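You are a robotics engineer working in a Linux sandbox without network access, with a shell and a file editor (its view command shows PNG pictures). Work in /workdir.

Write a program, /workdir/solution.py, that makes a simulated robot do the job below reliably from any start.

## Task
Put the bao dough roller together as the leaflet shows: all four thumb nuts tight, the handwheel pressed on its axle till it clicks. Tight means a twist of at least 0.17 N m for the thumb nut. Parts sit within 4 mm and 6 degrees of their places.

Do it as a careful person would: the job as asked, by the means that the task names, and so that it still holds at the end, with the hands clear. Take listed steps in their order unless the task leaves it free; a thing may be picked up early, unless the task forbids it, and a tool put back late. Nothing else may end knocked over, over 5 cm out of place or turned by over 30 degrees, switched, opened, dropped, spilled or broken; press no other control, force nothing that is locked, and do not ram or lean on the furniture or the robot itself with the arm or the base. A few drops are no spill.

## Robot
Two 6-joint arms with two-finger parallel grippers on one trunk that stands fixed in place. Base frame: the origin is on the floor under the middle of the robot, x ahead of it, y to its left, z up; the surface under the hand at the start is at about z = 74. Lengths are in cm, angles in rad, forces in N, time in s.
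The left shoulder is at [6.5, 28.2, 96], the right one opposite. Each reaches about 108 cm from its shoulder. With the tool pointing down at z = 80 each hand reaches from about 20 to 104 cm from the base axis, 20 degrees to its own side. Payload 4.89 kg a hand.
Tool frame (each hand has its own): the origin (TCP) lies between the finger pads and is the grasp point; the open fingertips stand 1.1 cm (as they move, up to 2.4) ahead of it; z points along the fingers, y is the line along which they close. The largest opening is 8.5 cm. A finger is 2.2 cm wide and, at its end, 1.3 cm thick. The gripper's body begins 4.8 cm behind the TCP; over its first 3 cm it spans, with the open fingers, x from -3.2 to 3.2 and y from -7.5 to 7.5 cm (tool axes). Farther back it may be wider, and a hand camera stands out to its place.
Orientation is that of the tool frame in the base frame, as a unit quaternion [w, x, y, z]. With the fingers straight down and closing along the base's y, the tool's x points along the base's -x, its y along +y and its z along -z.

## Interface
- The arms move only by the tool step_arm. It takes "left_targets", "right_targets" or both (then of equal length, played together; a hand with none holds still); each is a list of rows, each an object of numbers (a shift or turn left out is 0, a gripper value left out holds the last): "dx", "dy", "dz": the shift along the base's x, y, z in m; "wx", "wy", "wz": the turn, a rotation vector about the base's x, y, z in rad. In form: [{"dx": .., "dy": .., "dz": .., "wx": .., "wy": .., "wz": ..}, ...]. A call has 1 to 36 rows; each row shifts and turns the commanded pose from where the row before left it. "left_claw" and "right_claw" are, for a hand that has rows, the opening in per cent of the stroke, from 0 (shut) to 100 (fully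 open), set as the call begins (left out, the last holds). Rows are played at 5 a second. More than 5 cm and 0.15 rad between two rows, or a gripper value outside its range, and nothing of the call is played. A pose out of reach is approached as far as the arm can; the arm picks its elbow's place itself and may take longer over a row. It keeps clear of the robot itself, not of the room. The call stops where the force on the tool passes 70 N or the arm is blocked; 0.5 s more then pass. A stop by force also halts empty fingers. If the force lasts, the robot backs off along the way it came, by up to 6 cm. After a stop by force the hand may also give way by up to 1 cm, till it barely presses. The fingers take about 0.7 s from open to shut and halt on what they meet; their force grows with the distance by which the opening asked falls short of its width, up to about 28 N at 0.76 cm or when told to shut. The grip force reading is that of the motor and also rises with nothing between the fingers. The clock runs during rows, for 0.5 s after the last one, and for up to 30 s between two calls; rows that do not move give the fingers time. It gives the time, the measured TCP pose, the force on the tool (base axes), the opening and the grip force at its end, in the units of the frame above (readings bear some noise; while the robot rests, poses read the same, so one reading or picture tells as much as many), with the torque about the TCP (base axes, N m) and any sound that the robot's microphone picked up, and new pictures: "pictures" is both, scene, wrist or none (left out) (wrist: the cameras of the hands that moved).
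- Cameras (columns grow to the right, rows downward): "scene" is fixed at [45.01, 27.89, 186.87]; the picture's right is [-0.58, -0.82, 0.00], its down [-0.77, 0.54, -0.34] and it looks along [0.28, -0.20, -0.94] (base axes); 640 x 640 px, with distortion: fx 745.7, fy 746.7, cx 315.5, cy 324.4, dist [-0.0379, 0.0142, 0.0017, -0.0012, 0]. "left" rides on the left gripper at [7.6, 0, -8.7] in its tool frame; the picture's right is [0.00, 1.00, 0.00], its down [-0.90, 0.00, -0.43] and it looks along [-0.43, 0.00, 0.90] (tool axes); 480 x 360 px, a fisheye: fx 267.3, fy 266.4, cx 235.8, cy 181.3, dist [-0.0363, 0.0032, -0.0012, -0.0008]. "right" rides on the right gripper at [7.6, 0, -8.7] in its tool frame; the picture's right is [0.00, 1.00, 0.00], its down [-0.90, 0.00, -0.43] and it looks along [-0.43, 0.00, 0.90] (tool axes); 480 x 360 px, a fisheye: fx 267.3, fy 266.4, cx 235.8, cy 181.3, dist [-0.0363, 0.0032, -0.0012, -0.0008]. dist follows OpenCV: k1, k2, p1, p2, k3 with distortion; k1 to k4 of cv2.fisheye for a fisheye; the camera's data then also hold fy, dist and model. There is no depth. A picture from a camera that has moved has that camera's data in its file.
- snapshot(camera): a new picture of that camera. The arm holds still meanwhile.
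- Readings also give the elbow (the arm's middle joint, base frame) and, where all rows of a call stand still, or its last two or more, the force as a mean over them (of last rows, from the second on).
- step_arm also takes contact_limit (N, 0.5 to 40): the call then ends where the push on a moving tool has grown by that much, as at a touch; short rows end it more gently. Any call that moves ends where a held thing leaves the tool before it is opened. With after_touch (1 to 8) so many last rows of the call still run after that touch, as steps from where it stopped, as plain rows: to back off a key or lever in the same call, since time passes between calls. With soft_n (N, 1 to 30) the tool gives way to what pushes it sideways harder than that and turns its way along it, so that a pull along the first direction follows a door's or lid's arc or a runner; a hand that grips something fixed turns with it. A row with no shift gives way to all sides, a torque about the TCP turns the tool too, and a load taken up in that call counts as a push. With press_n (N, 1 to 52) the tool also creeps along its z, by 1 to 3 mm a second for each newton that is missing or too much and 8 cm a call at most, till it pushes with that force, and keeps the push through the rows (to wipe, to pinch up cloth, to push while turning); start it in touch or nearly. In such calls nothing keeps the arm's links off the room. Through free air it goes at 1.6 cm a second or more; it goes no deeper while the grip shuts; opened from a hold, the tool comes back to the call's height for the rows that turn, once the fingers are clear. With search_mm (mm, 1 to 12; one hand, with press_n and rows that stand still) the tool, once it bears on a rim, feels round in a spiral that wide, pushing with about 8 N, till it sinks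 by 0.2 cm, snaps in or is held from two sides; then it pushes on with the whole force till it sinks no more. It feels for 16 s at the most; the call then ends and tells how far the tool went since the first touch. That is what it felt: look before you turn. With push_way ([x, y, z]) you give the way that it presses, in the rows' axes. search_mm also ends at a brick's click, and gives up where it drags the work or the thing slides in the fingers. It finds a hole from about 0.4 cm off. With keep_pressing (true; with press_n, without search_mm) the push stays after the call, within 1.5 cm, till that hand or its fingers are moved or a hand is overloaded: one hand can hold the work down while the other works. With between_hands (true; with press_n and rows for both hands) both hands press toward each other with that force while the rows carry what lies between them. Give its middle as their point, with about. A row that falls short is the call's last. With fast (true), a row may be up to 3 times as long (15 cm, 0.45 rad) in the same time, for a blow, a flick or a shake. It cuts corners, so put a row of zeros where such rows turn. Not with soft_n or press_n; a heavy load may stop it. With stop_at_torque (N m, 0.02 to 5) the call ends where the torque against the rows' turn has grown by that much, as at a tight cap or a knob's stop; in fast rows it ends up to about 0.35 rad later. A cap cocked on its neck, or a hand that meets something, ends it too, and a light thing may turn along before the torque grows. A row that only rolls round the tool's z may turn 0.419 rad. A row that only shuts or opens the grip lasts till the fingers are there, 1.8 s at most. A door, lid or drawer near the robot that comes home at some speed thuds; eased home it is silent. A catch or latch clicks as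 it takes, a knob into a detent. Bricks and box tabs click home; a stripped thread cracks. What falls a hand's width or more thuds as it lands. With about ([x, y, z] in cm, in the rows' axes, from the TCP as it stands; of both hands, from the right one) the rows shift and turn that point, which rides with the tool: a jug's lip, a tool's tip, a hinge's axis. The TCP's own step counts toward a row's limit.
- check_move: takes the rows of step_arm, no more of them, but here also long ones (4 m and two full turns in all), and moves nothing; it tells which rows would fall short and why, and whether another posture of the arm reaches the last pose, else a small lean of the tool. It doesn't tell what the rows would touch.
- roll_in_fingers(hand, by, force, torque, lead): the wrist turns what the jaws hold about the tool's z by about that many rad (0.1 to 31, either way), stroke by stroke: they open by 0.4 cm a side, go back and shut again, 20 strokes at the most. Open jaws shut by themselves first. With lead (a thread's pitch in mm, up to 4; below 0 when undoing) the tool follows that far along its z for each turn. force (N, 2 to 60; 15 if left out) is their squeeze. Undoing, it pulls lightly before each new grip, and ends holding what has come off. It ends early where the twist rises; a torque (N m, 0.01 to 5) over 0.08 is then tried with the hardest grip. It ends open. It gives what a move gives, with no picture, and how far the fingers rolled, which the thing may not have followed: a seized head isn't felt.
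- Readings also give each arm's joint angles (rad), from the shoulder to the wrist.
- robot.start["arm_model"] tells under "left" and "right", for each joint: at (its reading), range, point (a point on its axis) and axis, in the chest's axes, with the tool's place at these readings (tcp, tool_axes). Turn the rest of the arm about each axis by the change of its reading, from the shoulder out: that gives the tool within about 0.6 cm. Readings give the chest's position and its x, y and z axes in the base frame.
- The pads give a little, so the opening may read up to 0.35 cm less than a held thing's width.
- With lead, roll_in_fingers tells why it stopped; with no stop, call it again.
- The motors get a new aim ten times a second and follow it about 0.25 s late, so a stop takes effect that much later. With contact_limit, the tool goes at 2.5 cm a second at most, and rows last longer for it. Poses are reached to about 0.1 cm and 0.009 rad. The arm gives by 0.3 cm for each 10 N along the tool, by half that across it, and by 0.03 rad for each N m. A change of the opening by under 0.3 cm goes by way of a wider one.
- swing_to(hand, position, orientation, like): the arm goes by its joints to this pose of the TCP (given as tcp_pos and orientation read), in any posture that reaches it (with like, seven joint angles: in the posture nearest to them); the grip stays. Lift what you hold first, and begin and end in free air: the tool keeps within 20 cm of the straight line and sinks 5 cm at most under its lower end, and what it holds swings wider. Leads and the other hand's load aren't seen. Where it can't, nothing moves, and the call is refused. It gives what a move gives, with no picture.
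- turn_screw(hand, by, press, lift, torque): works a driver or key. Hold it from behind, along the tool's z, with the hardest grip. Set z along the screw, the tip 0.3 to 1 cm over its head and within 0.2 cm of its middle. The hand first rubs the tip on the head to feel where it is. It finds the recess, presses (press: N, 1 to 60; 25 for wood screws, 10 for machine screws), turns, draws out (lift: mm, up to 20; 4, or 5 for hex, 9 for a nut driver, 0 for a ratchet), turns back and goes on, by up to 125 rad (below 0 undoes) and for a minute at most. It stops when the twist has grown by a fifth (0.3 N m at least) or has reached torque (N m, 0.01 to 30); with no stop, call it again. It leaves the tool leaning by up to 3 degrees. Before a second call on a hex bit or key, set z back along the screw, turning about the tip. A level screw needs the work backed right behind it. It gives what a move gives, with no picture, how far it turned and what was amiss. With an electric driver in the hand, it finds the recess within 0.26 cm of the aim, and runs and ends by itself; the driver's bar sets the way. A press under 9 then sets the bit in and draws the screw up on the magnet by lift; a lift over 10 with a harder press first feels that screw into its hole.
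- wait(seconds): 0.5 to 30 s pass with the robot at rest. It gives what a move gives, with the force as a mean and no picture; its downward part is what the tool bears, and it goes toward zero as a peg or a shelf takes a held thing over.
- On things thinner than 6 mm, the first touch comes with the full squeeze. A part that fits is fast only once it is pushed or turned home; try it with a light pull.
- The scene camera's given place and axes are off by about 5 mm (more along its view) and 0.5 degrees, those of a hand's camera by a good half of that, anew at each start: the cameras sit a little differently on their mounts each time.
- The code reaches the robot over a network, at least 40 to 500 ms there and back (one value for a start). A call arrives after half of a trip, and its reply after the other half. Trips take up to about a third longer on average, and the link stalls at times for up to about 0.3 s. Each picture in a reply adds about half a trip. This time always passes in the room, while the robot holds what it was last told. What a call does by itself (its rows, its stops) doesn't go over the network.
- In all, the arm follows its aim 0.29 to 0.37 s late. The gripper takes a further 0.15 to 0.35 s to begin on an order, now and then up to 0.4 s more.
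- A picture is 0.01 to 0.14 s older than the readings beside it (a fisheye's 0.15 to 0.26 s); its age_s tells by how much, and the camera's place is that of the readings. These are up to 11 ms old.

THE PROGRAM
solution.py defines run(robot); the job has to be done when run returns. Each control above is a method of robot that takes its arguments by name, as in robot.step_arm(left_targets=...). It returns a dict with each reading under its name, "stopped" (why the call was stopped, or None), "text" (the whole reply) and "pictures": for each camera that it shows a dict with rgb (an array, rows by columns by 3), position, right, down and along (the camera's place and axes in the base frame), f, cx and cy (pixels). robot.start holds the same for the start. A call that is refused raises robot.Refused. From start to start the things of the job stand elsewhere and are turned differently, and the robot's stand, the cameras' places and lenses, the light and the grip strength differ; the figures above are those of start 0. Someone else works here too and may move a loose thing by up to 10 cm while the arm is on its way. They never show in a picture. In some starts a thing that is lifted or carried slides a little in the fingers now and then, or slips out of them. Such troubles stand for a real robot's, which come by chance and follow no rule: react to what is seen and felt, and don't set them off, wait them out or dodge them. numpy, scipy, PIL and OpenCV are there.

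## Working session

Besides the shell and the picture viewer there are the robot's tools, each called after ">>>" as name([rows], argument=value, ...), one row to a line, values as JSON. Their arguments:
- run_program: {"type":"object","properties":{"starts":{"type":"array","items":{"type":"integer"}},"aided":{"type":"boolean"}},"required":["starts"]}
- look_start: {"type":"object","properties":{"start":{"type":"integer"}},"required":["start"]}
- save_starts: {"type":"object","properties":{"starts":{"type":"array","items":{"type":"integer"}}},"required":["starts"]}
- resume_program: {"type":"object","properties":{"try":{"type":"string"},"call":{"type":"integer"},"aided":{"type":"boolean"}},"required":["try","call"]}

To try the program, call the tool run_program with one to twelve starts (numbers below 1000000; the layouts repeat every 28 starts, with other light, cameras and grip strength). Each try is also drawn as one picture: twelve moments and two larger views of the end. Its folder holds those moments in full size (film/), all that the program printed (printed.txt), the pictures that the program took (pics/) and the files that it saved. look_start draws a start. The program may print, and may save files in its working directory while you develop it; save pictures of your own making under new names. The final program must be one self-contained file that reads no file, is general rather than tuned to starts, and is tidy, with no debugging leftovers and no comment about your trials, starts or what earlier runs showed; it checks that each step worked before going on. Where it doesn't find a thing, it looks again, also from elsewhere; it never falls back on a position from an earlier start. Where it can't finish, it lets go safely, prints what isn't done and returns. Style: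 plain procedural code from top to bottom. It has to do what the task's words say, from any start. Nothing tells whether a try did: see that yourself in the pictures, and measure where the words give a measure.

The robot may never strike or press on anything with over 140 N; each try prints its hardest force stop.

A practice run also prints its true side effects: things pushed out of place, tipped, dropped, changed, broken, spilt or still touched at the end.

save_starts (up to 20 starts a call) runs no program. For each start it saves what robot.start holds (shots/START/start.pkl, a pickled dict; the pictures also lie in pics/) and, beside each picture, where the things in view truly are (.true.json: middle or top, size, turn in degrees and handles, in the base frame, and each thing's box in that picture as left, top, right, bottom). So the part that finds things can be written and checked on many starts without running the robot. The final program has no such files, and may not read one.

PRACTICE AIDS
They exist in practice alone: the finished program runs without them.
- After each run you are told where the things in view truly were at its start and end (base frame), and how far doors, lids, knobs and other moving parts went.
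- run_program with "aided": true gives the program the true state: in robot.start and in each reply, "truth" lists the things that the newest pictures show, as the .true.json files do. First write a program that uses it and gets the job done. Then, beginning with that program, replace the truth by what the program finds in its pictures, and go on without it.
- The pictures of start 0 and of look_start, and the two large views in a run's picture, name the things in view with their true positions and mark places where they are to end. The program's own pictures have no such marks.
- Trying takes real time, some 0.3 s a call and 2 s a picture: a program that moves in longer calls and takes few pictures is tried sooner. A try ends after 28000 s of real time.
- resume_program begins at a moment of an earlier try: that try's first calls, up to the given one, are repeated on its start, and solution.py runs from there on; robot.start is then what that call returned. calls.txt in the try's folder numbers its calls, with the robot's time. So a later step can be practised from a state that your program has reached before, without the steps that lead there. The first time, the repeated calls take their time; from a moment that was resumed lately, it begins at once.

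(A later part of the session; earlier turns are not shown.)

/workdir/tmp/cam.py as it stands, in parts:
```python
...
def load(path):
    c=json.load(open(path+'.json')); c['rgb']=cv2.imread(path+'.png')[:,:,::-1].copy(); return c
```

```bash
cd /workdir; awk '/STEP wooden/{f=1} f' runs/025_start17/log.txt | grep -B1 -E "seated" | cut -c1-200; awk '/STEP thumb/{f=1} f' runs/025_start17/log.txt | grep -E "sight thumb nut \[[0-9. -]* 8[45]" | cut -c1-160; tail -5 runs/025_start17/calls.txt | cut -c1-300; grep TEXT runs/025_start17/log.txt | tail -9 | cut -c1-700
```

```text
[  288.9 c118]     sight wooden roller [74.439  1.989 75.745] off 0.155 support 0.74 err [-0.06  0.21  0.15] tilt 90
[  288.9 c118]     seated [0.039 0.037 0.145] [ 0.608  0.043 -0.411]
--
[  328.9 c139]     sight white block [74.457  8.989 77.456] off 0.07 support 0.84 err [-0.05  0.08  0.06] tilt 0
[  328.9 c139]     seated [-0.021 -0.037  0.056] [ 0.273 -0.198 -0.252]
--
[  365.2 c159]     sight white block [74.466 -5.045 77.505] off 0.127 support 0.87 err [-0.04  0.06  0.1 ] tilt 0
[  365.2 c159]     seated [-0.011 -0.07   0.105] [-0.034 -0.198 -0.111]
--
[  404.3 c179]     sight steel roller [74.453  1.918 79.613] off 0.111 support 0.65 err [-0.04  0.02  0.02] tilt 90
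[  404.3 c179]     seated [-0.025 -0.107  0.013] [-0.113 -0.031  0.356]
--
[  440.5 c200]     sight black block [74.497  9.016 81.384] off 0.028 support 0.7 err [-0.    0.02 -0.02] tilt 0
[  440.5 c200]     seated [ 0.02  -0.01  -0.016] [-0.058 -0.035 -0.187]
--
[  473.9 c220]     sight black block [74.524 -5.02  81.382] off 0.068 support 0.75 err [ 0.03  0.08 -0.02] tilt 0
[  473.9 c220]     seated [ 0.046 -0.046 -0.018] [ 0.059  0.103 -0.176]
--
[  511.4 c240]     sight finger guard [74.397  1.991 84.034] off 0.25 support 0.7 err [-0.01 -0.01  0.03] tilt 2
[  511.4 c240]     seated [-0.08  -0.035  0.234] [ 0.024 -0.276  0.123]
[  606.3 c272]     sight thumb nut [72.081  9.027 84.95 ] off 0.162 support 0.56 err [-0.02  0.03  0.15] tilt 0
[  637.6 c274]     sight thumb nut [72.079  9.032 84.804] off 0.155 support 0.57 err [-0.02  0.03  0.1 ] tilt 0
[  691.2 c276]     sight thumb nut [72.077  9.033 84.581] off 0.111 support 0.58 err [-0.02  0.03  0.18] tilt 0
[  744.4 c278]     sight thumb nut [72.079  9.025 84.404] off 0.082 support 0.61 err [-0.02  0.03  0.2 ] tilt 0
[  758.1 c280]     sight thumb nut [72.073  9.024 84.402] off 0.081 support 0.62 err [-0.03  0.02  0.2 ] tilt 0
[  774.8 c282]     sight thumb nut [72.074  9.022 84.412] off 0.071 support 0.59 err [-0.03  0.02  0.21] tilt 0
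[  791.0 c284]     sight thumb nut [72.086  9.023 84.421] off 0.09 support 0.65 err [-0.01  0.02  0.22] tilt 0
[  816.6 c286]     sight thumb nut [72.079  9.024 84.38 ] off 0.041 support 0.63 err [-0.02  0.02  0.18] tilt 0
[  909.4 c319]     sight thumb nut [76.876  9.023 85.056] off 0.22 support 0.62 err [-0.02  0.02  0.16] tilt 0
[  940.2 c321]     sight thumb nut [76.877  9.029 84.899] off 0.248 support 0.63 err [-0.02  0.03  0.2 ] tilt 0
[  993.8 c323]     sight thumb nut [76.875  9.029 84.648] off 0.259 support 0.64 err [-0.03  0.03  0.15] tilt 0
[ 1047.2 c325]     sight thumb nut [76.876  9.025 84.399] off 0.399 support 0.65 err [-0.02  0.03  0.2 ] tilt 0
[ 1064.6 c327]     sight thumb nut [76.877  9.028 84.412] off 0.366 support 0.72 err [-0.02  0.03  0.21] tilt 0
[ 1079.0 c329]     sight thumb nut [76.878  9.032 84.425] off 0.373 support 0.67 err [-0.02  0.03  0.22] tilt 0
[ 1092.4 c331]     sight thumb nut [76.875  9.03  84.414] off 0.383 support 0.68 err [-0.03  0.03  0.21] tilt 0
[ 1106.0 c333]     sight thumb nut [76.88   9.036 84.425] off 0.392 support 0.66 err [-0.02  0.04  0.22] tilt 0
[ 1167.7 c352]     sight thumb nut [72.077 -4.98  84.965] off 0.039 support 0.69 err [-0.02  0.02  0.16] tilt 0
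[ 1198.1 c354]     sight thumb nut [72.077 -4.979 84.834] off 0.052 support 0.68 err [-0.02  0.02  0.13] tilt 0
[ 1228.5 c356]     sight thumb nut [72.076 -4.976 84.759] off 0.057 support 0.67 err [-0.02  0.02  0.16] tilt 0
[ 1242.2 c358]     sight thumb nut [72.083 -4.971 84.766] off 0.05 support 0.62 err [-0.02  0.03  0.17] tilt 0
[ 1256.3 c360]     sight thumb nut [72.084 -4.971 84.777] off 0.05 support 0.58 err [-0.02  0.03  0.18] tilt 0
[ 1269.7 c362]     sight thumb nut [72.083 -4.971 84.763] off 0.073 support 0.61 err [-0.02  0.03  0.16] tilt 0
[ 1283.7 c364]     sight thumb nut [72.08  -4.972 84.754] off 0.092 support 0.61 err [-0.02  0.03  0.15] tilt 0
[ 1301.1 c366]     sight thumb nut [72.08  -4.972 84.778] off 0.108 support 0.62 err [-0.02  0.03  0.18] tilt 0
[ 1391.6 c398]     sight thumb nut [76.878 -4.979 84.948] off 0.076 support 0.68 err [-0.02  0.02  0.15] tilt 0
[ 1422.1 c400]     sight thumb nut [76.878 -4.978 84.851] off 0.089 support 0.67 err [-0.02  0.02  0.15] tilt 0
[ 1460.2 c402]     sight thumb nut [76.887 -4.987 84.72 ] off 0.069 support 0.63 err [-0.01  0.01  0.12] tilt 0
[ 1474.2 c404]     sight thumb nut [76.884 -4.985 84.731] off 0.09 support 0.68 err [-0.02  0.02  0.13] tilt 0
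[ 1487.8 c406]     sight thumb nut [76.883 -4.984 84.733] off 0.091 support 0.64 err [-0.02  0.02  0.13] tilt 0
[ 1501.2 c408]     sight thumb nut [76.883 -4.984 84.737] off 0.096 support 0.62 err [-0.02  0.02  0.14] tilt 0
[ 1514.6 c410]     sight thumb nut [76.882 -4.982 84.73 ] off 0.089 support 0.6 err [-0.02  0.02  0.13] tilt 0
[ 1528.3 c412]     sight thumb nut [76.882 -4.981 84.729] off 0.097 support 0.62 err [-0.02  0.02  0.13] tilt 0
445 1601.2 s step_arm
446 1602.6 s step_arm
447 1605.1 s step_arm
448 1606.7 s step_arm
449 1611.7 s step_arm
[ 1421.0 c399]     TEXT 0.5627085336155004 left_tcp_pos: [54.07, 43.95, 101.81] | left_force: [0.4, 1.0, 0.8] | left_mean force: [0.06, -0.12, 0.18] | left_moment: [-0.03, 0.02, -0.01] | left_finger_gap: 3.24 | left_gripper_force: 0.1 | right_tcp_pos: [76.91, -5.02, 87.37] | right_force: [0.1, 0.1, 0.6] | right_mean force: [-0.22, 0.1, -0.03] | right_moment: [-0.02, 0.01, -0.02] | right_finger_gap: 3.25 | right_gripper_force: 0.0 | fingers rolled: 6.283 | strokes: 4
[ 1459.0 c401]     TEXT 0.4522677210970403 left_tcp_pos: [54.07, 43.95, 101.81] | left_force: [-1.0, 0.5, 0.0] | left_mean force: [0.1, -0.14, -0.06] | left_moment: [-0.03, 0.02, 0.0] | left_finger_gap: 3.24 | left_gripper_force: 0.0 | right_tcp_pos: [76.93, -5.01, 87.26] | right_force: [-0.8, -0.2, -0.4] | right_mean force: [0.12, 0.06, 0.26] | right_moment: [-0.01, 0.0, -0.04] | right_finger_gap: 3.25 | right_gripper_force: 0.1 | fingers rolled: 4.171 | strokes: 5 | stopped: the twist at the wrist rose to the torque asked for
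[ 1473.1 c403]     TEXT 0.44204322806133556 left_tcp_pos: [54.08, 43.95, 101.81] | left_force: [0.3, -0.2, -0.5] | left_mean force: [0.01, -0.01, 0.0] | left_moment: [0.0, 0.0, 0.01] | left_finger_gap: 3.24 | left_gripper_force: 0.1 | right_tcp_pos: [76.93, -5.0, 87.25] | right_force: [-0.4, -0.7, -0.3] | right_mean force: [0.06, 0.08, -0.12] | right_moment: [-0.01, 0.0, 0.0] | right_finger_gap: 3.25 | right_gripper_force: 0.0 | fingers rolled: 0.0 | strokes: 2 | stopped: the twist at the wrist rose to the torque asked for
[ 1486.6 c405]     TEXT 0.4419966348227513 left_tcp_pos: [54.07, 43.95, 101.81] | left_force: [-0.1, 0.4, 0.2] | left_mean force: [-0.13, -0.11, 0.28] | left_moment: [0.05, -0.04, -0.01] | left_finger_gap: 3.24 | left_gripper_force: 0.1 | right_tcp_pos: [76.93, -4.99, 87.25] | right_force: [-0.7, 0.8, 0.7] | right_mean force: [-0.08, -0.01, 0.18] | right_moment: [-0.01, 0.0, 0.01] | right_finger_gap: 3.25 | right_gripper_force: 0.1 | fingers rolled: 0.0 | strokes: 2 | stopped: the twist at the wrist rose to the torque asked for
[ 1500.1 c407]     TEXT 0.4419866181779284 left_tcp_pos: [54.08, 43.95, 101.81] | left_force: [-0.1, 0.3, -0.8] | left_mean force: [0.36, 0.08, 0.01] | left_moment: [-0.02, 0.01, -0.01] | left_finger_gap: 3.24 | left_gripper_force: 0.0 | right_tcp_pos: [76.93, -4.99, 87.25] | right_force: [0.3, 0.5, -0.7] | right_mean force: [-0.04, 0.03, -0.09] | right_moment: [0.03, -0.01, 0.0] | right_finger_gap: 3.25 | right_gripper_force: 0.1 | fingers rolled: 0.0 | strokes: 2 | stopped: the twist at the wrist rose to the torque asked for
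[ 1513.5 c409]     TEXT 0.441985462595492 left_tcp_pos: [54.07, 43.95, 101.81] | left_force: [0.3, 0.4, -1.2] | left_mean force: [0.01, -0.09, -0.01] | left_moment: [0.02, -0.01, -0.01] | left_finger_gap: 3.24 | left_gripper_force: 0.0 | right_tcp_pos: [76.93, -4.98, 87.25] | right_force: [-0.8, -0.4, 0.2] | right_mean force: [0.09, 0.04, 0.18] | right_moment: [0.01, -0.03, -0.01] | right_finger_gap: 3.25 | right_gripper_force: 0.0 | fingers rolled: 0.0 | strokes: 2 | stopped: the twist at the wrist rose to the torque asked for
[ 1527.2 c411]     TEXT 0.43199343674398616 left_tcp_pos: [54.07, 43.95, 101.81] | left_force: [0.9, 0.4, -0.1] | left_mean force: [-0.01, -0.05, -0.2] | left_moment: [0.03, 0.01, -0.02] | left_finger_gap: 3.24 | left_gripper_force: 0.1 | right_tcp_pos: [76.93, -4.98, 87.24] | right_force: [-0.3, 1.0, -0.3] | right_mean force: [-0.03, 0.1, -0.25] | right_moment: [0.0, -0.01, -0.02] | right_finger_gap: 3.25 | right_gripper_force: 0.1 | fingers rolled: 0.0 | strokes: 2 | stopped: the twist at the wrist rose to the torque asked for
[ 1598.2 c443]     TEXT -1.1565440846767334 left_tcp_pos: [54.06, 43.97, 101.81] | left_force: [-0.3, 0.1, -0.1] | left_mean force: [-0.02, -0.09, -0.09] | left_moment: [0.01, 0.0, 0.0] | left_finger_gap: 3.24 | left_gripper_force: 0.1 | right_tcp_pos: [74.51, -8.71, 82.24] | right_force: [-0.3, -2.3, -1.5] | right_mean force: [-0.63, -15.12, 0.01] | right_moment: [0.04, -0.02, 0.01] | right_finger_gap: 5.61 | right_gripper_force: 24.7 | right joints allow a turn about the tool's z of: [4.538, -1.396] | the right tool went since the first touch: [0.06, 0.99, 0.13] | heard: snap | stopped in row 10 (right hand): it sank and bears again, or is held from two sides; the commanded pose is now the
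[ 1601.2 c445]     TEXT -0.885926893517726 left_tcp_pos: [54.07, 43.96, 101.8] | left_force: [-0.5, -0.6, -0.2] | left_moment: [-0.02, 0.0, 0.03] | left_finger_gap: 3.24 | left_gripper_force: 0.0 | right_tcp_pos: [74.59, -8.98, 82.18] | right_force: [-1.0, 3.7, -1.9] | right_moment: [0.08, -0.05, -0.02] | right_finger_gap: 5.61 | right_gripper_force: 24.9 | right joints allow a turn about the tool's z of: [4.538, -1.396]
```

```bash
cd /workdir; ls runs/025_start17/film; ls runs/025_start17/pics | wc -l; ls runs/025_start17/o02[34]*; cat tmp/ov.py; cat tmp/lib.py
```

```text
00_0s.png
01_38s.png
02_111s.png
03_159s.png
04_226s.png
05_319s.png
06_496s.png
07_743s.png
08_993s.png
09_1167s.png
10_1390s.png
11_1612s.png
296
runs/025_start17/o0230_053.jpg
runs/025_start17/o0240_054.jpg
runs/025_start17/o0243_055.jpg
runs/025_start17/o0244_056.jpg
runs/025_start17/o0247_057.jpg
import sys,glob,cv2,numpy as np,re
d=sys.argv[1]; lo=int(sys.argv[2]) if len(sys.argv)>2 else 0; hi=int(sys.argv[3]) if len(sys.argv)>3 else 99999
pat=sys.argv[4] if len(sys.argv)>4 else None
fs=[f for f in sorted(glob.glob(d+'/o*.jpg')+glob.glob(d+'/*/o[0-9]*.jpg')) if lo<=int(re.search(r'o(\d{4})_',f).group(1))<=hi]
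ims=[cv2.imread(f) for f in fs][:30]; cols=min(6,len(ims))
h=max(i.shape[0] for i in ims); w=max(i.shape[1] for i in ims)
M=np.zeros((h*((len(ims)+cols-1)//cols),w*cols,3),np.uint8)
for k,i in enumerate(ims): M[(k//cols)*h:(k//cols)*h+i.shape[0],(k%cols)*w:(k%cols)*w+i.shape[1]]=i
cv2.imwrite('/workdir/tmp/a.png',M)
import re
for f in ('src/a_geom.py','tmp/devlib.py','src/b_parts.py','src/c_vision.py','src/c2_find.py','src/d_motion.py','src/e_plan.py'): exec(compile(open('/workdir/'+f).read(),f,'exec'))
dev.log=lambda *a,level=1: print(*a) if level<=dev.level else None
draw,sheet=dev.draw,dev.sheet
import glob,json
MOUNT=nudge(np.array([7.63,0,-8.68,-0.3487,-0.3487,1.5415]))
def loadpic(path):
    c=json.load(open(path+'.json')); c['rgb']=cv2.imread(path+'.png')[:,:,::-1].copy(); return c
def truth_pose(q):
    n=q['name']; yaw=np.radians(q['yaw']); c=np.array(q['centre'])
    if 'block' in n or n in('dough tray','feed shelf','finger guard'): yaw+=np.pi/2
    P=shift(c[0],c[1],74.5 if 'roller' in n else 74)@turn(yaw*Z)
    if n=='steel roller': P=P@shift(0,1.2,0)
    return P
def loadv(f):
    light,name,pose,text,oth=pickle.load(open(f,'rb'))
    v=dict(light); v['image']=cv2.GaussianBlur(v['rgb'].astype(np.float32),(0,0),0.6)
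    return v,name,pose,text,[{**SHAPES[n],'name':n,'pose':p} for n,p in oth]
```

```bash
cd /workdir; for d in runs/02[3-5]_start*; do echo $d; awk '/STEP/{s=$0; sub(/.*STEP /,"",s); sub(/ \[.*/,"",s)} /down/{l=$0; sub(/.*down /,"",l)} /sight/{e=$0; sub(/.*support /,"",e)} /seated/{x=$0; sub(/.*seated /,"",x); if (s ~ /guard|tray|shelf|roller/) print "   ", s, "|", l, "|", x, "|", e}' $d/log.txt; done | cut -c1-210
```

```text
runs/023_start13
runs/023_start16
runs/023_start22
runs/023_start5
runs/024_start5
runs/025_start0
    dough tray | [-0.019  0.007  0.388] [-2.2, -0.4, 9.9] | [-0.093  0.445 -0.199] [ 0.58  -0.069 -0.318] | 0.75 err [-0.09 -0.09 -0.6 ] tilt 4
    dough tray | [-0.152 -0.015 -0.018] [-8.9, 0.2, 3.0] | [-0.084 -0.002  0.149] [ 0.188 -0.007 -0.139] | 0.86 err [-0.01  0.08  0.15] tilt 0
    feed shelf | [ 0.026 -0.036  0.019] [0.1, 0.7, -0.2] | [ 0.113 -0.046 -0.071] [-0.147  2.169 -0.142] | 0.79 err [ 0.18  0.01 -0.07] tilt 0
    wooden roller | [ 0.071 -0.008  0.124] [0.1, -1.0, 1.8] | [0.052 0.191 0.122] [-0.874  0.054 -0.083] | 0.78 err [-0.02  0.18  0.12] tilt 90
    steel roller | [-0.009  0.106  0.116] [-1.4, -1.3, 2.2] | [-0.01   0.133  0.062] [0.392 0.011 0.006] | 0.73 err [ 0.02 -0.01  0.05] tilt 90
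    finger guard | [ 0.024 -0.042  0.089] [-0.4, -0.8, 5.4] | [-0.015  0.05   0.054] [0.242 0.29  0.12 ] | 0.8 err [-0.06  0.02  0.05] tilt 0
runs/025_start13
runs/025_start16
runs/025_start17
    dough tray | [0.002 0.031 0.086] [-0.5, -3.5, 2.1] | [0.033 0.144 0.003] [-0.242  0.1   -0.006] | 0.78 err [ 0.02 -0.22  0.  ] tilt 0
    feed shelf | [ 0.032  0.081 -0.058] [0.0, 0.4, 1.1] | [ 0.122  0.094 -0.274] [ 0.616 -0.219  0.484] | 0.83 err [ 0.1   0.01 -0.27] tilt 0
    wooden roller | [-0.056  0.02   0.181] [-0.4, 0.1, 4.0] | [0.039 0.037 0.145] [ 0.608  0.043 -0.411] | 0.74 err [-0.06  0.21  0.15] tilt 90
    steel roller | [-0.011 -0.099  0.199] [0.2, -0.9, 2.1] | [-0.025 -0.107  0.013] [-0.113 -0.031  0.356] | 0.65 err [-0.04  0.02  0.02] tilt 90
    finger guard | [-0.064 -0.029  0.218] [-1.0, -0.9, 4.7] | [-0.08  -0.035  0.234] [ 0.024 -0.276  0.123] | 0.7 err [-0.01 -0.01  0.03] tilt 2
runs/025_start22
    dough tray | [-0.044 -0.034  0.08 ] [-0.9, -0.1, 1.7] | [ 0.062 -0.061  0.069] [-0.598  0.119  0.045] | 0.87 err [0.02 0.08 0.07] tilt 0
    feed shelf | [0.029 0.068 0.011] [-0.1, -0.4, 0.9] | [ 0.136 -0.001 -0.272] [0.502 0.421 0.137] | 0.82 err [ 0.14  0.02 -0.27] tilt 0
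    wooden roller | [-0.018 -0.072  0.073] [-0.7, -3.6, 2.5] | [-0.005 -0.049  0.106] [ 0.417 -0.02  -0.014] | 0.65 err [-0.01 -0.23  0.11] tilt 90
    steel roller | [0.017 0.039 0.113] [0.8, 0.2, 2.5] | [ 0.002  0.022 -0.006] [-0.355  0.008  0.086] | 0.76 err [0.   0.06 0.  ] tilt 90
    finger guard | [ 0.039 -0.002  0.041] [0.3, 0.3, 1.4] | [-0.032 -0.036  0.017] [-0.15   0.395  0.029] | 0.85 err [ 0.02 -0.04  0.02] tilt 0
runs/025_start5
    dough tray | [-0.021  0.021  0.1  ] [-0.9, -0.9, 2.7] | [-0.028  0.045  0.114] [ 0.627 -0.142 -0.011] | 0.85 err [-0.05 -0.06  0.11] tilt 0
    feed shelf | [ 0.032  0.005 -0.055] [-0.2, -0.5, -1.2] | [ 0.012 -0.019 -0.218] [0.336 0.088 0.407] | 0.84 err [ 0.11 -0.01 -0.22] tilt 0
    wooden roller | [-0.021  0.054  0.107] [-0.3, -0.4, 3.1] | [ 0.011 -0.005  0.004] [ 0.156  0.019 -0.201] | 0.74 err [-0.01  0.02  0.  ] tilt 90
    steel roller | [ 0.012 -0.012  0.118] [-0.1, -0.9, 2.6] | [-0.077  0.023  0.024] [ 0.421 -0.057 -0.079] | 0.78 err [-0.08 -0.08  0.01] tilt 90
    finger guard | [ 0.014 -0.014  0.078] [0.8, 0.4, 1.9] | [-0.007  0.005  0.053] [ 0.294 -0.645  0.049] | 0.78 err [-0.02  0.01  0.05] tilt 0
```

```bash
cd /workdir; cat > tmp/stat.py <<'E'
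import re,glob,sys,collections,numpy as np
R=collections.defaultdict(list)
for f in glob.glob('runs/02[2-5]_start*/log.txt'):
    L=open(f).read().splitlines()
    for i,l in enumerate(L):
        if ' gap ' in l and re.search(r'\] +gap ',l) and i+1<len(L) and 'sight' in L[i+1] and 'sight' in L[i-1] and 'sight' in L[i-2]:
            name=re.search(r'sight (.*?) \[',L[i+1]).group(1)
            try: e=[np.array(re.search(r'err \[(.*?)\]',L[j]).group(1).split(),float)[:2] for j in (i-2,i-1,i+1)]
            except: continue
            R[name].append(np.linalg.norm(e,axis=1))
for n,v in R.items():
    v=np.array(v); print(n,len(v),'rms',np.sqrt((v**2).mean(0)).round(3),'max',v.max(0).round(2))
E
python3 tmp/stat.py
```

```text
dough tray 16 rms [0.122 0.129 0.195] max [0.33 0.27 0.55]
feed shelf 9 rms [0.053 0.051 0.066] max [0.11 0.09 0.13]
brass block 18 rms [0.078 0.097 0.08 ] max [0.14 0.15 0.13]
wooden roller 8 rms [0.067 0.137 0.132] max [0.1  0.23 0.24]
white block 13 rms [0.059 0.067 0.073] max [0.11 0.11 0.12]
steel roller 5 rms [0.05  0.069 0.058] max [0.1  0.08 0.08]
black block 9 rms [0.08  0.086 0.084] max [0.12 0.11 0.11]
finger guard 4 rms [0.052 0.057 0.066] max [0.06 0.09 0.08]
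thumb nut 26 rms [0.077 0.124 0.139] max [0.15 0.25 0.28]
handwheel 7 rms [0.059 0.097 0.113] max [0.11 0.2  0.26]
```

```bash
cd /workdir; ls runs/025_start17/v0220* runs/025_start17/v0240* runs/025_start17/v04[2-4]*; cat > tmp/z.py <<'E'
import sys,pickle,cv2,numpy as np
ims=[]
for f in sys.argv[1:]:
    light,name,pose,text,oth=pickle.load(open(f,'rb'))
    im=cv2.resize((255*(light['rgb']/255.)**0.7).astype(np.uint8),None,fx=2,fy=2,interpolation=cv2.INTER_CUBIC)
    ims.append(im)
while len(ims)%2: ims.append(ims[0]*0)
cv2.imwrite('tmp/a.png',np.vstack([np.hstack(ims[i:i+2]) for i in range(0,len(ims),2)])[:,:,::-1])
E
python3 tmp/z.py runs/025_start17/v0220* runs/025_start17/v0240* runs/025_start17/v0230* runs/025_start17/v0444*
```

```text
runs/025_start17/v0220_049.pkl
runs/025_start17/v0240_054.pkl
runs/025_start17/v0422_122.pkl
runs/025_start17/v0427_123.pkl
runs/025_start17/v0429_124.pkl
runs/025_start17/v0430_125.pkl
runs/025_start17/v0433_126.pkl
runs/025_start17/v0436_127.pkl
runs/025_start17/v0444_128.pkl
```

View /workdir/tmp/a.png

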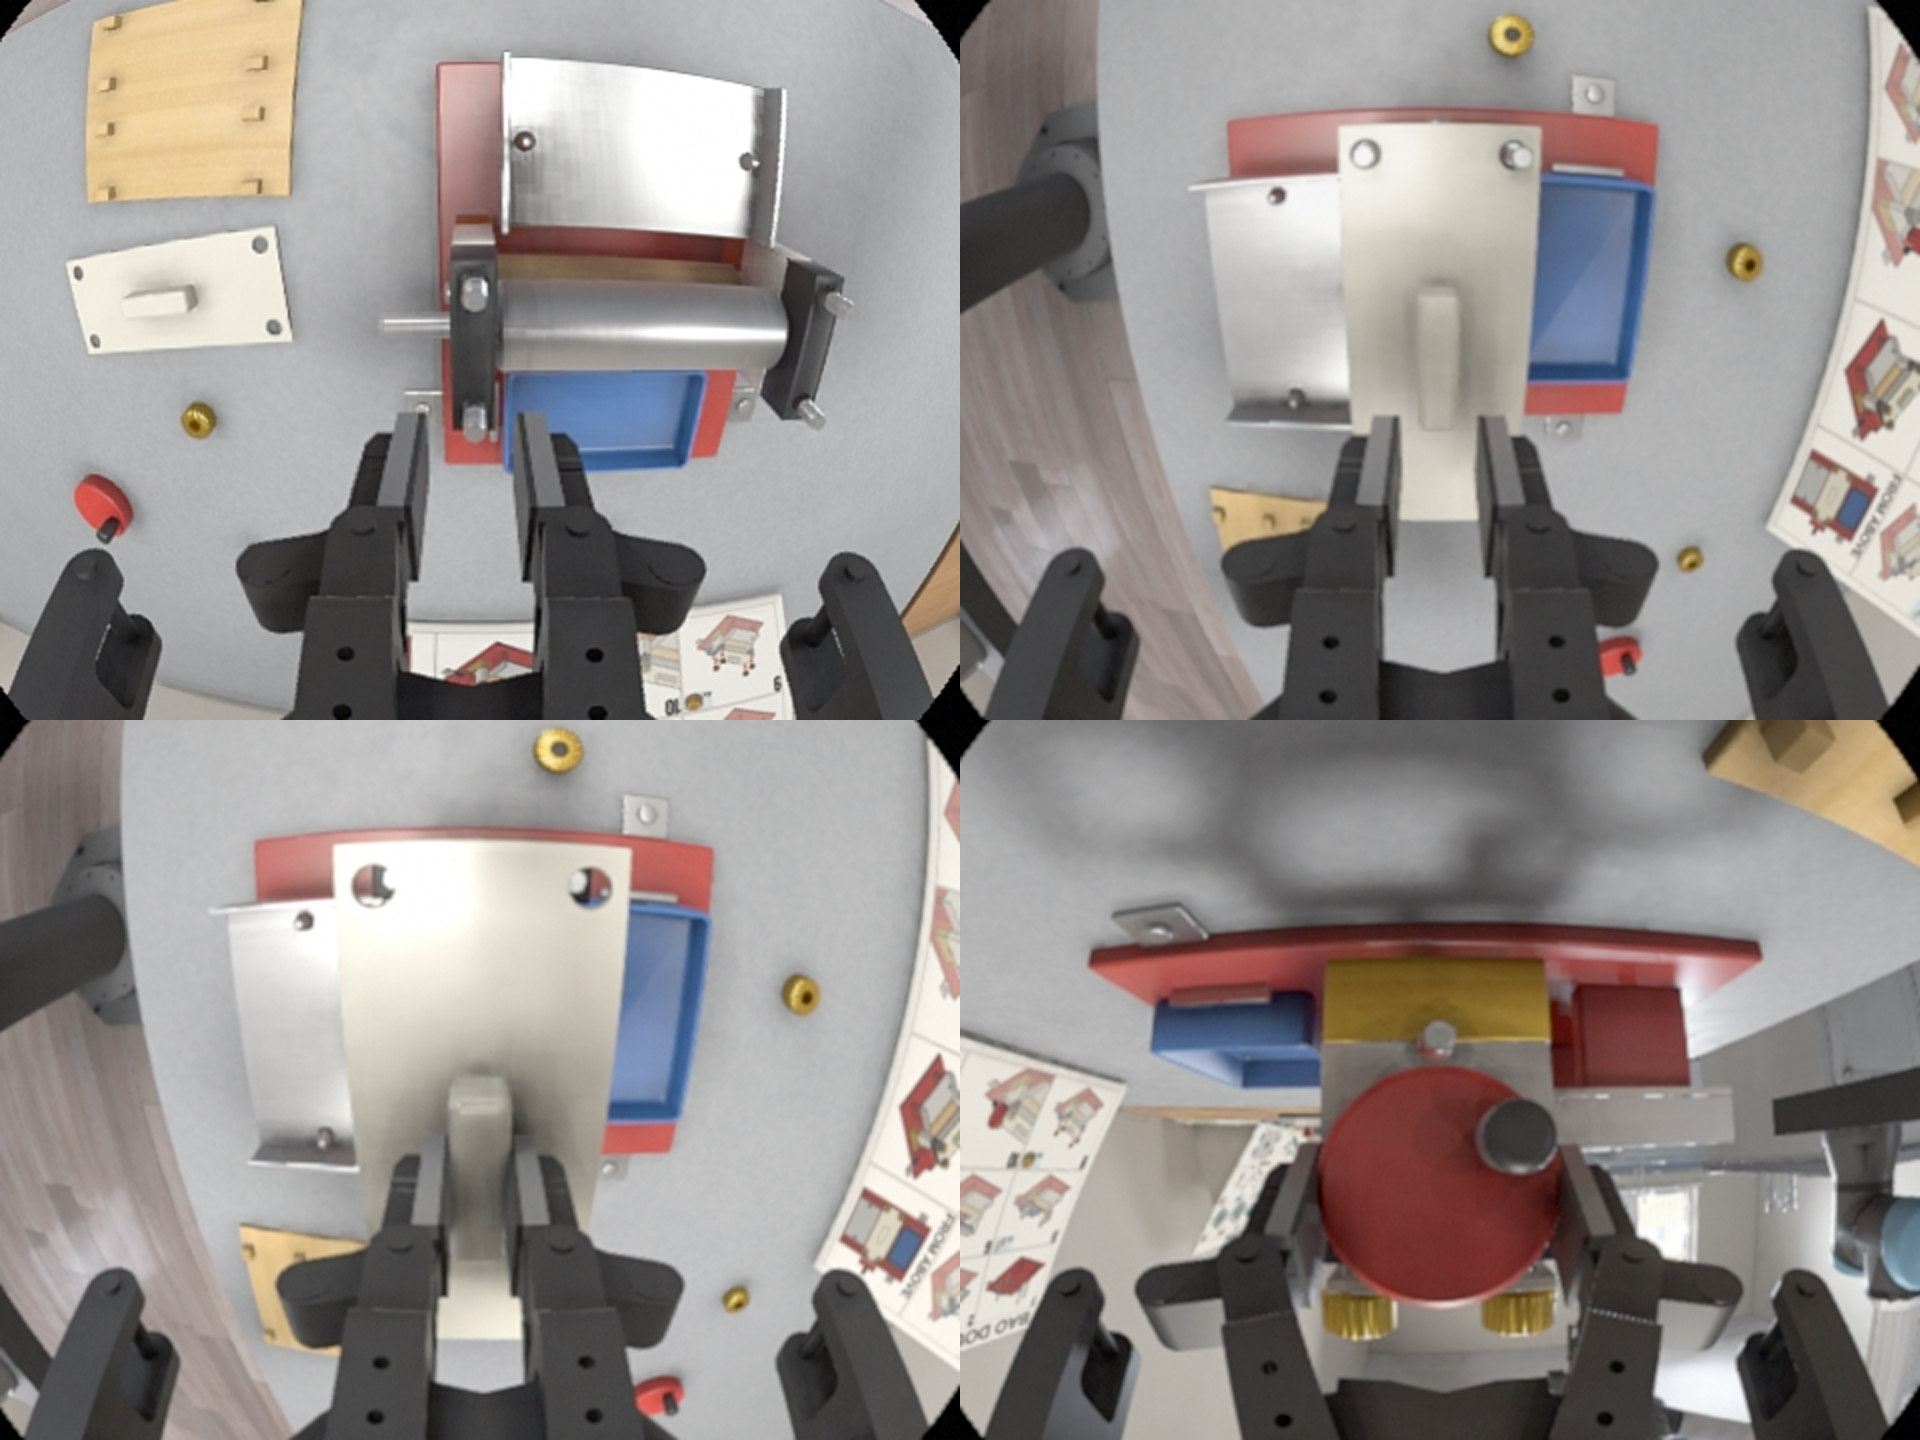

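```bash
cd /workdir; for s in 0 5 22 17; do ls runs/025_start$s/v*.pkl | tail -2; done > tmp/l.txt; cat > tmp/z.py <<'E'
import sys,pickle,cv2,numpy as np
ims=[]
for f in sys.argv[1:]:
    light,name,pose,text,oth=pickle.load(open(f,'rb'))
    im=(255*(light['rgb']/255.)**0.7).astype(np.uint8).copy()
    cv2.putText(im,f[-24:],(3,14),0,0.5,(255,0,255),1)
    ims.append(im)
while len(ims)%4: ims.append(ims[0]*0)
cv2.imwrite('tmp/a.png',np.vstack([np.hstack(ims[i:i+4]) for i in range(0,len(ims),4)])[:,:,::-1])
E
python3 tmp/z.py $(cat tmp/l.txt); for s in 0 5 22; do grep TEXT runs/025_start$s/log.txt | tail -2 | sed 's/left_tcp.*right_tcp/right_tcp/' | cut -c1-600; done
```

```text
[ 1587.1 c462]     TEXT -0.41909112676161264 right_tcp_pos: [74.54, -9.42, 82.23] | right_force: [-1.1, -0.5, -0.9] | right_mean force: [-2.57, -7.94, -0.14] | right_moment: [-0.01, 0.01, -0.06] | right_finger_gap: 5.63 | right_gripper_force: 27.3 | right joints allow a turn about the tool's z of: [4.538, -1.396] | the right tool went since the first touch: [-0.01, 0.08, 0.02] | heard: snap | stopped in row 8 (right hand): it sank and bears again, or is held from two sides; the commanded pose is now the measured one
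[ 1590.0 c464]     TEXT -0.15152737108806713 right_tcp_pos: [74.56, -9.68, 82.23] | right_force: [-0.2, 3.1, 0.5] | right_moment: [0.01, 0.01, 0.02] | right_finger_gap: 5.63 | right_gripper_force: 27.9 | right joints allow a turn about the tool's z of: [4.538, -1.396]
[ 1739.3 c414]     TEXT -0.6932068645277889 right_tcp_pos: [74.45, -9.28, 81.97] | right_force: [-1.5, -1.8, -1.4] | right_mean force: [0.02, -8.23, -0.74] | right_moment: [-0.04, 0.01, 0.09] | right_finger_gap: 5.55 | right_gripper_force: 24.8 | right joints allow a turn about the tool's z of: [1.396, -4.538] | the right tool went since the first touch: [-0.03, 1.74, -0.27] | heard: snap | stopped in row 10 (right hand): it sank and bears again, or is held from two sides; the commanded pose is now the measured one
[ 1742.5 c416]     TEXT -0.44919680122831096 right_tcp_pos: [74.48, -9.53, 81.94] | right_force: [-0.4, 4.3, -2.0] | right_moment: [0.01, -0.04, 0.01] | right_finger_gap: 5.55 | right_gripper_force: 24.7 | right joints allow a turn about the tool's z of: [1.571, -4.538]
[ 1483.5 c403]     TEXT -0.38470719844873047 right_tcp_pos: [74.43, -9.48, 82.53] | right_force: [-0.2, -0.6, -0.7] | right_mean force: [-0.81, -8.82, -0.44] | right_moment: [-0.16, -0.01, 0.01] | right_finger_gap: 5.61 | right_gripper_force: 40.4 | right joints allow a turn about the tool's z of: [4.538, -1.396] | the right tool went since the first touch: [0.03, 0.08, 0.03] | heard: snap | stopped in row 7 (right hand): it sank and bears again, or is held from two sides; the commanded pose is now the measured one
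[ 1486.5 c405]     TEXT -0.21429082751376383 right_tcp_pos: [74.46, -9.65, 82.49] | right_force: [0.8, 5.4, 1.1] | right_moment: [0.01, -0.02, 0.01] | right_finger_gap: 5.61 | right_gripper_force: 40.4 | right joints allow a turn about the tool's z of: [4.538, -1.396]
```

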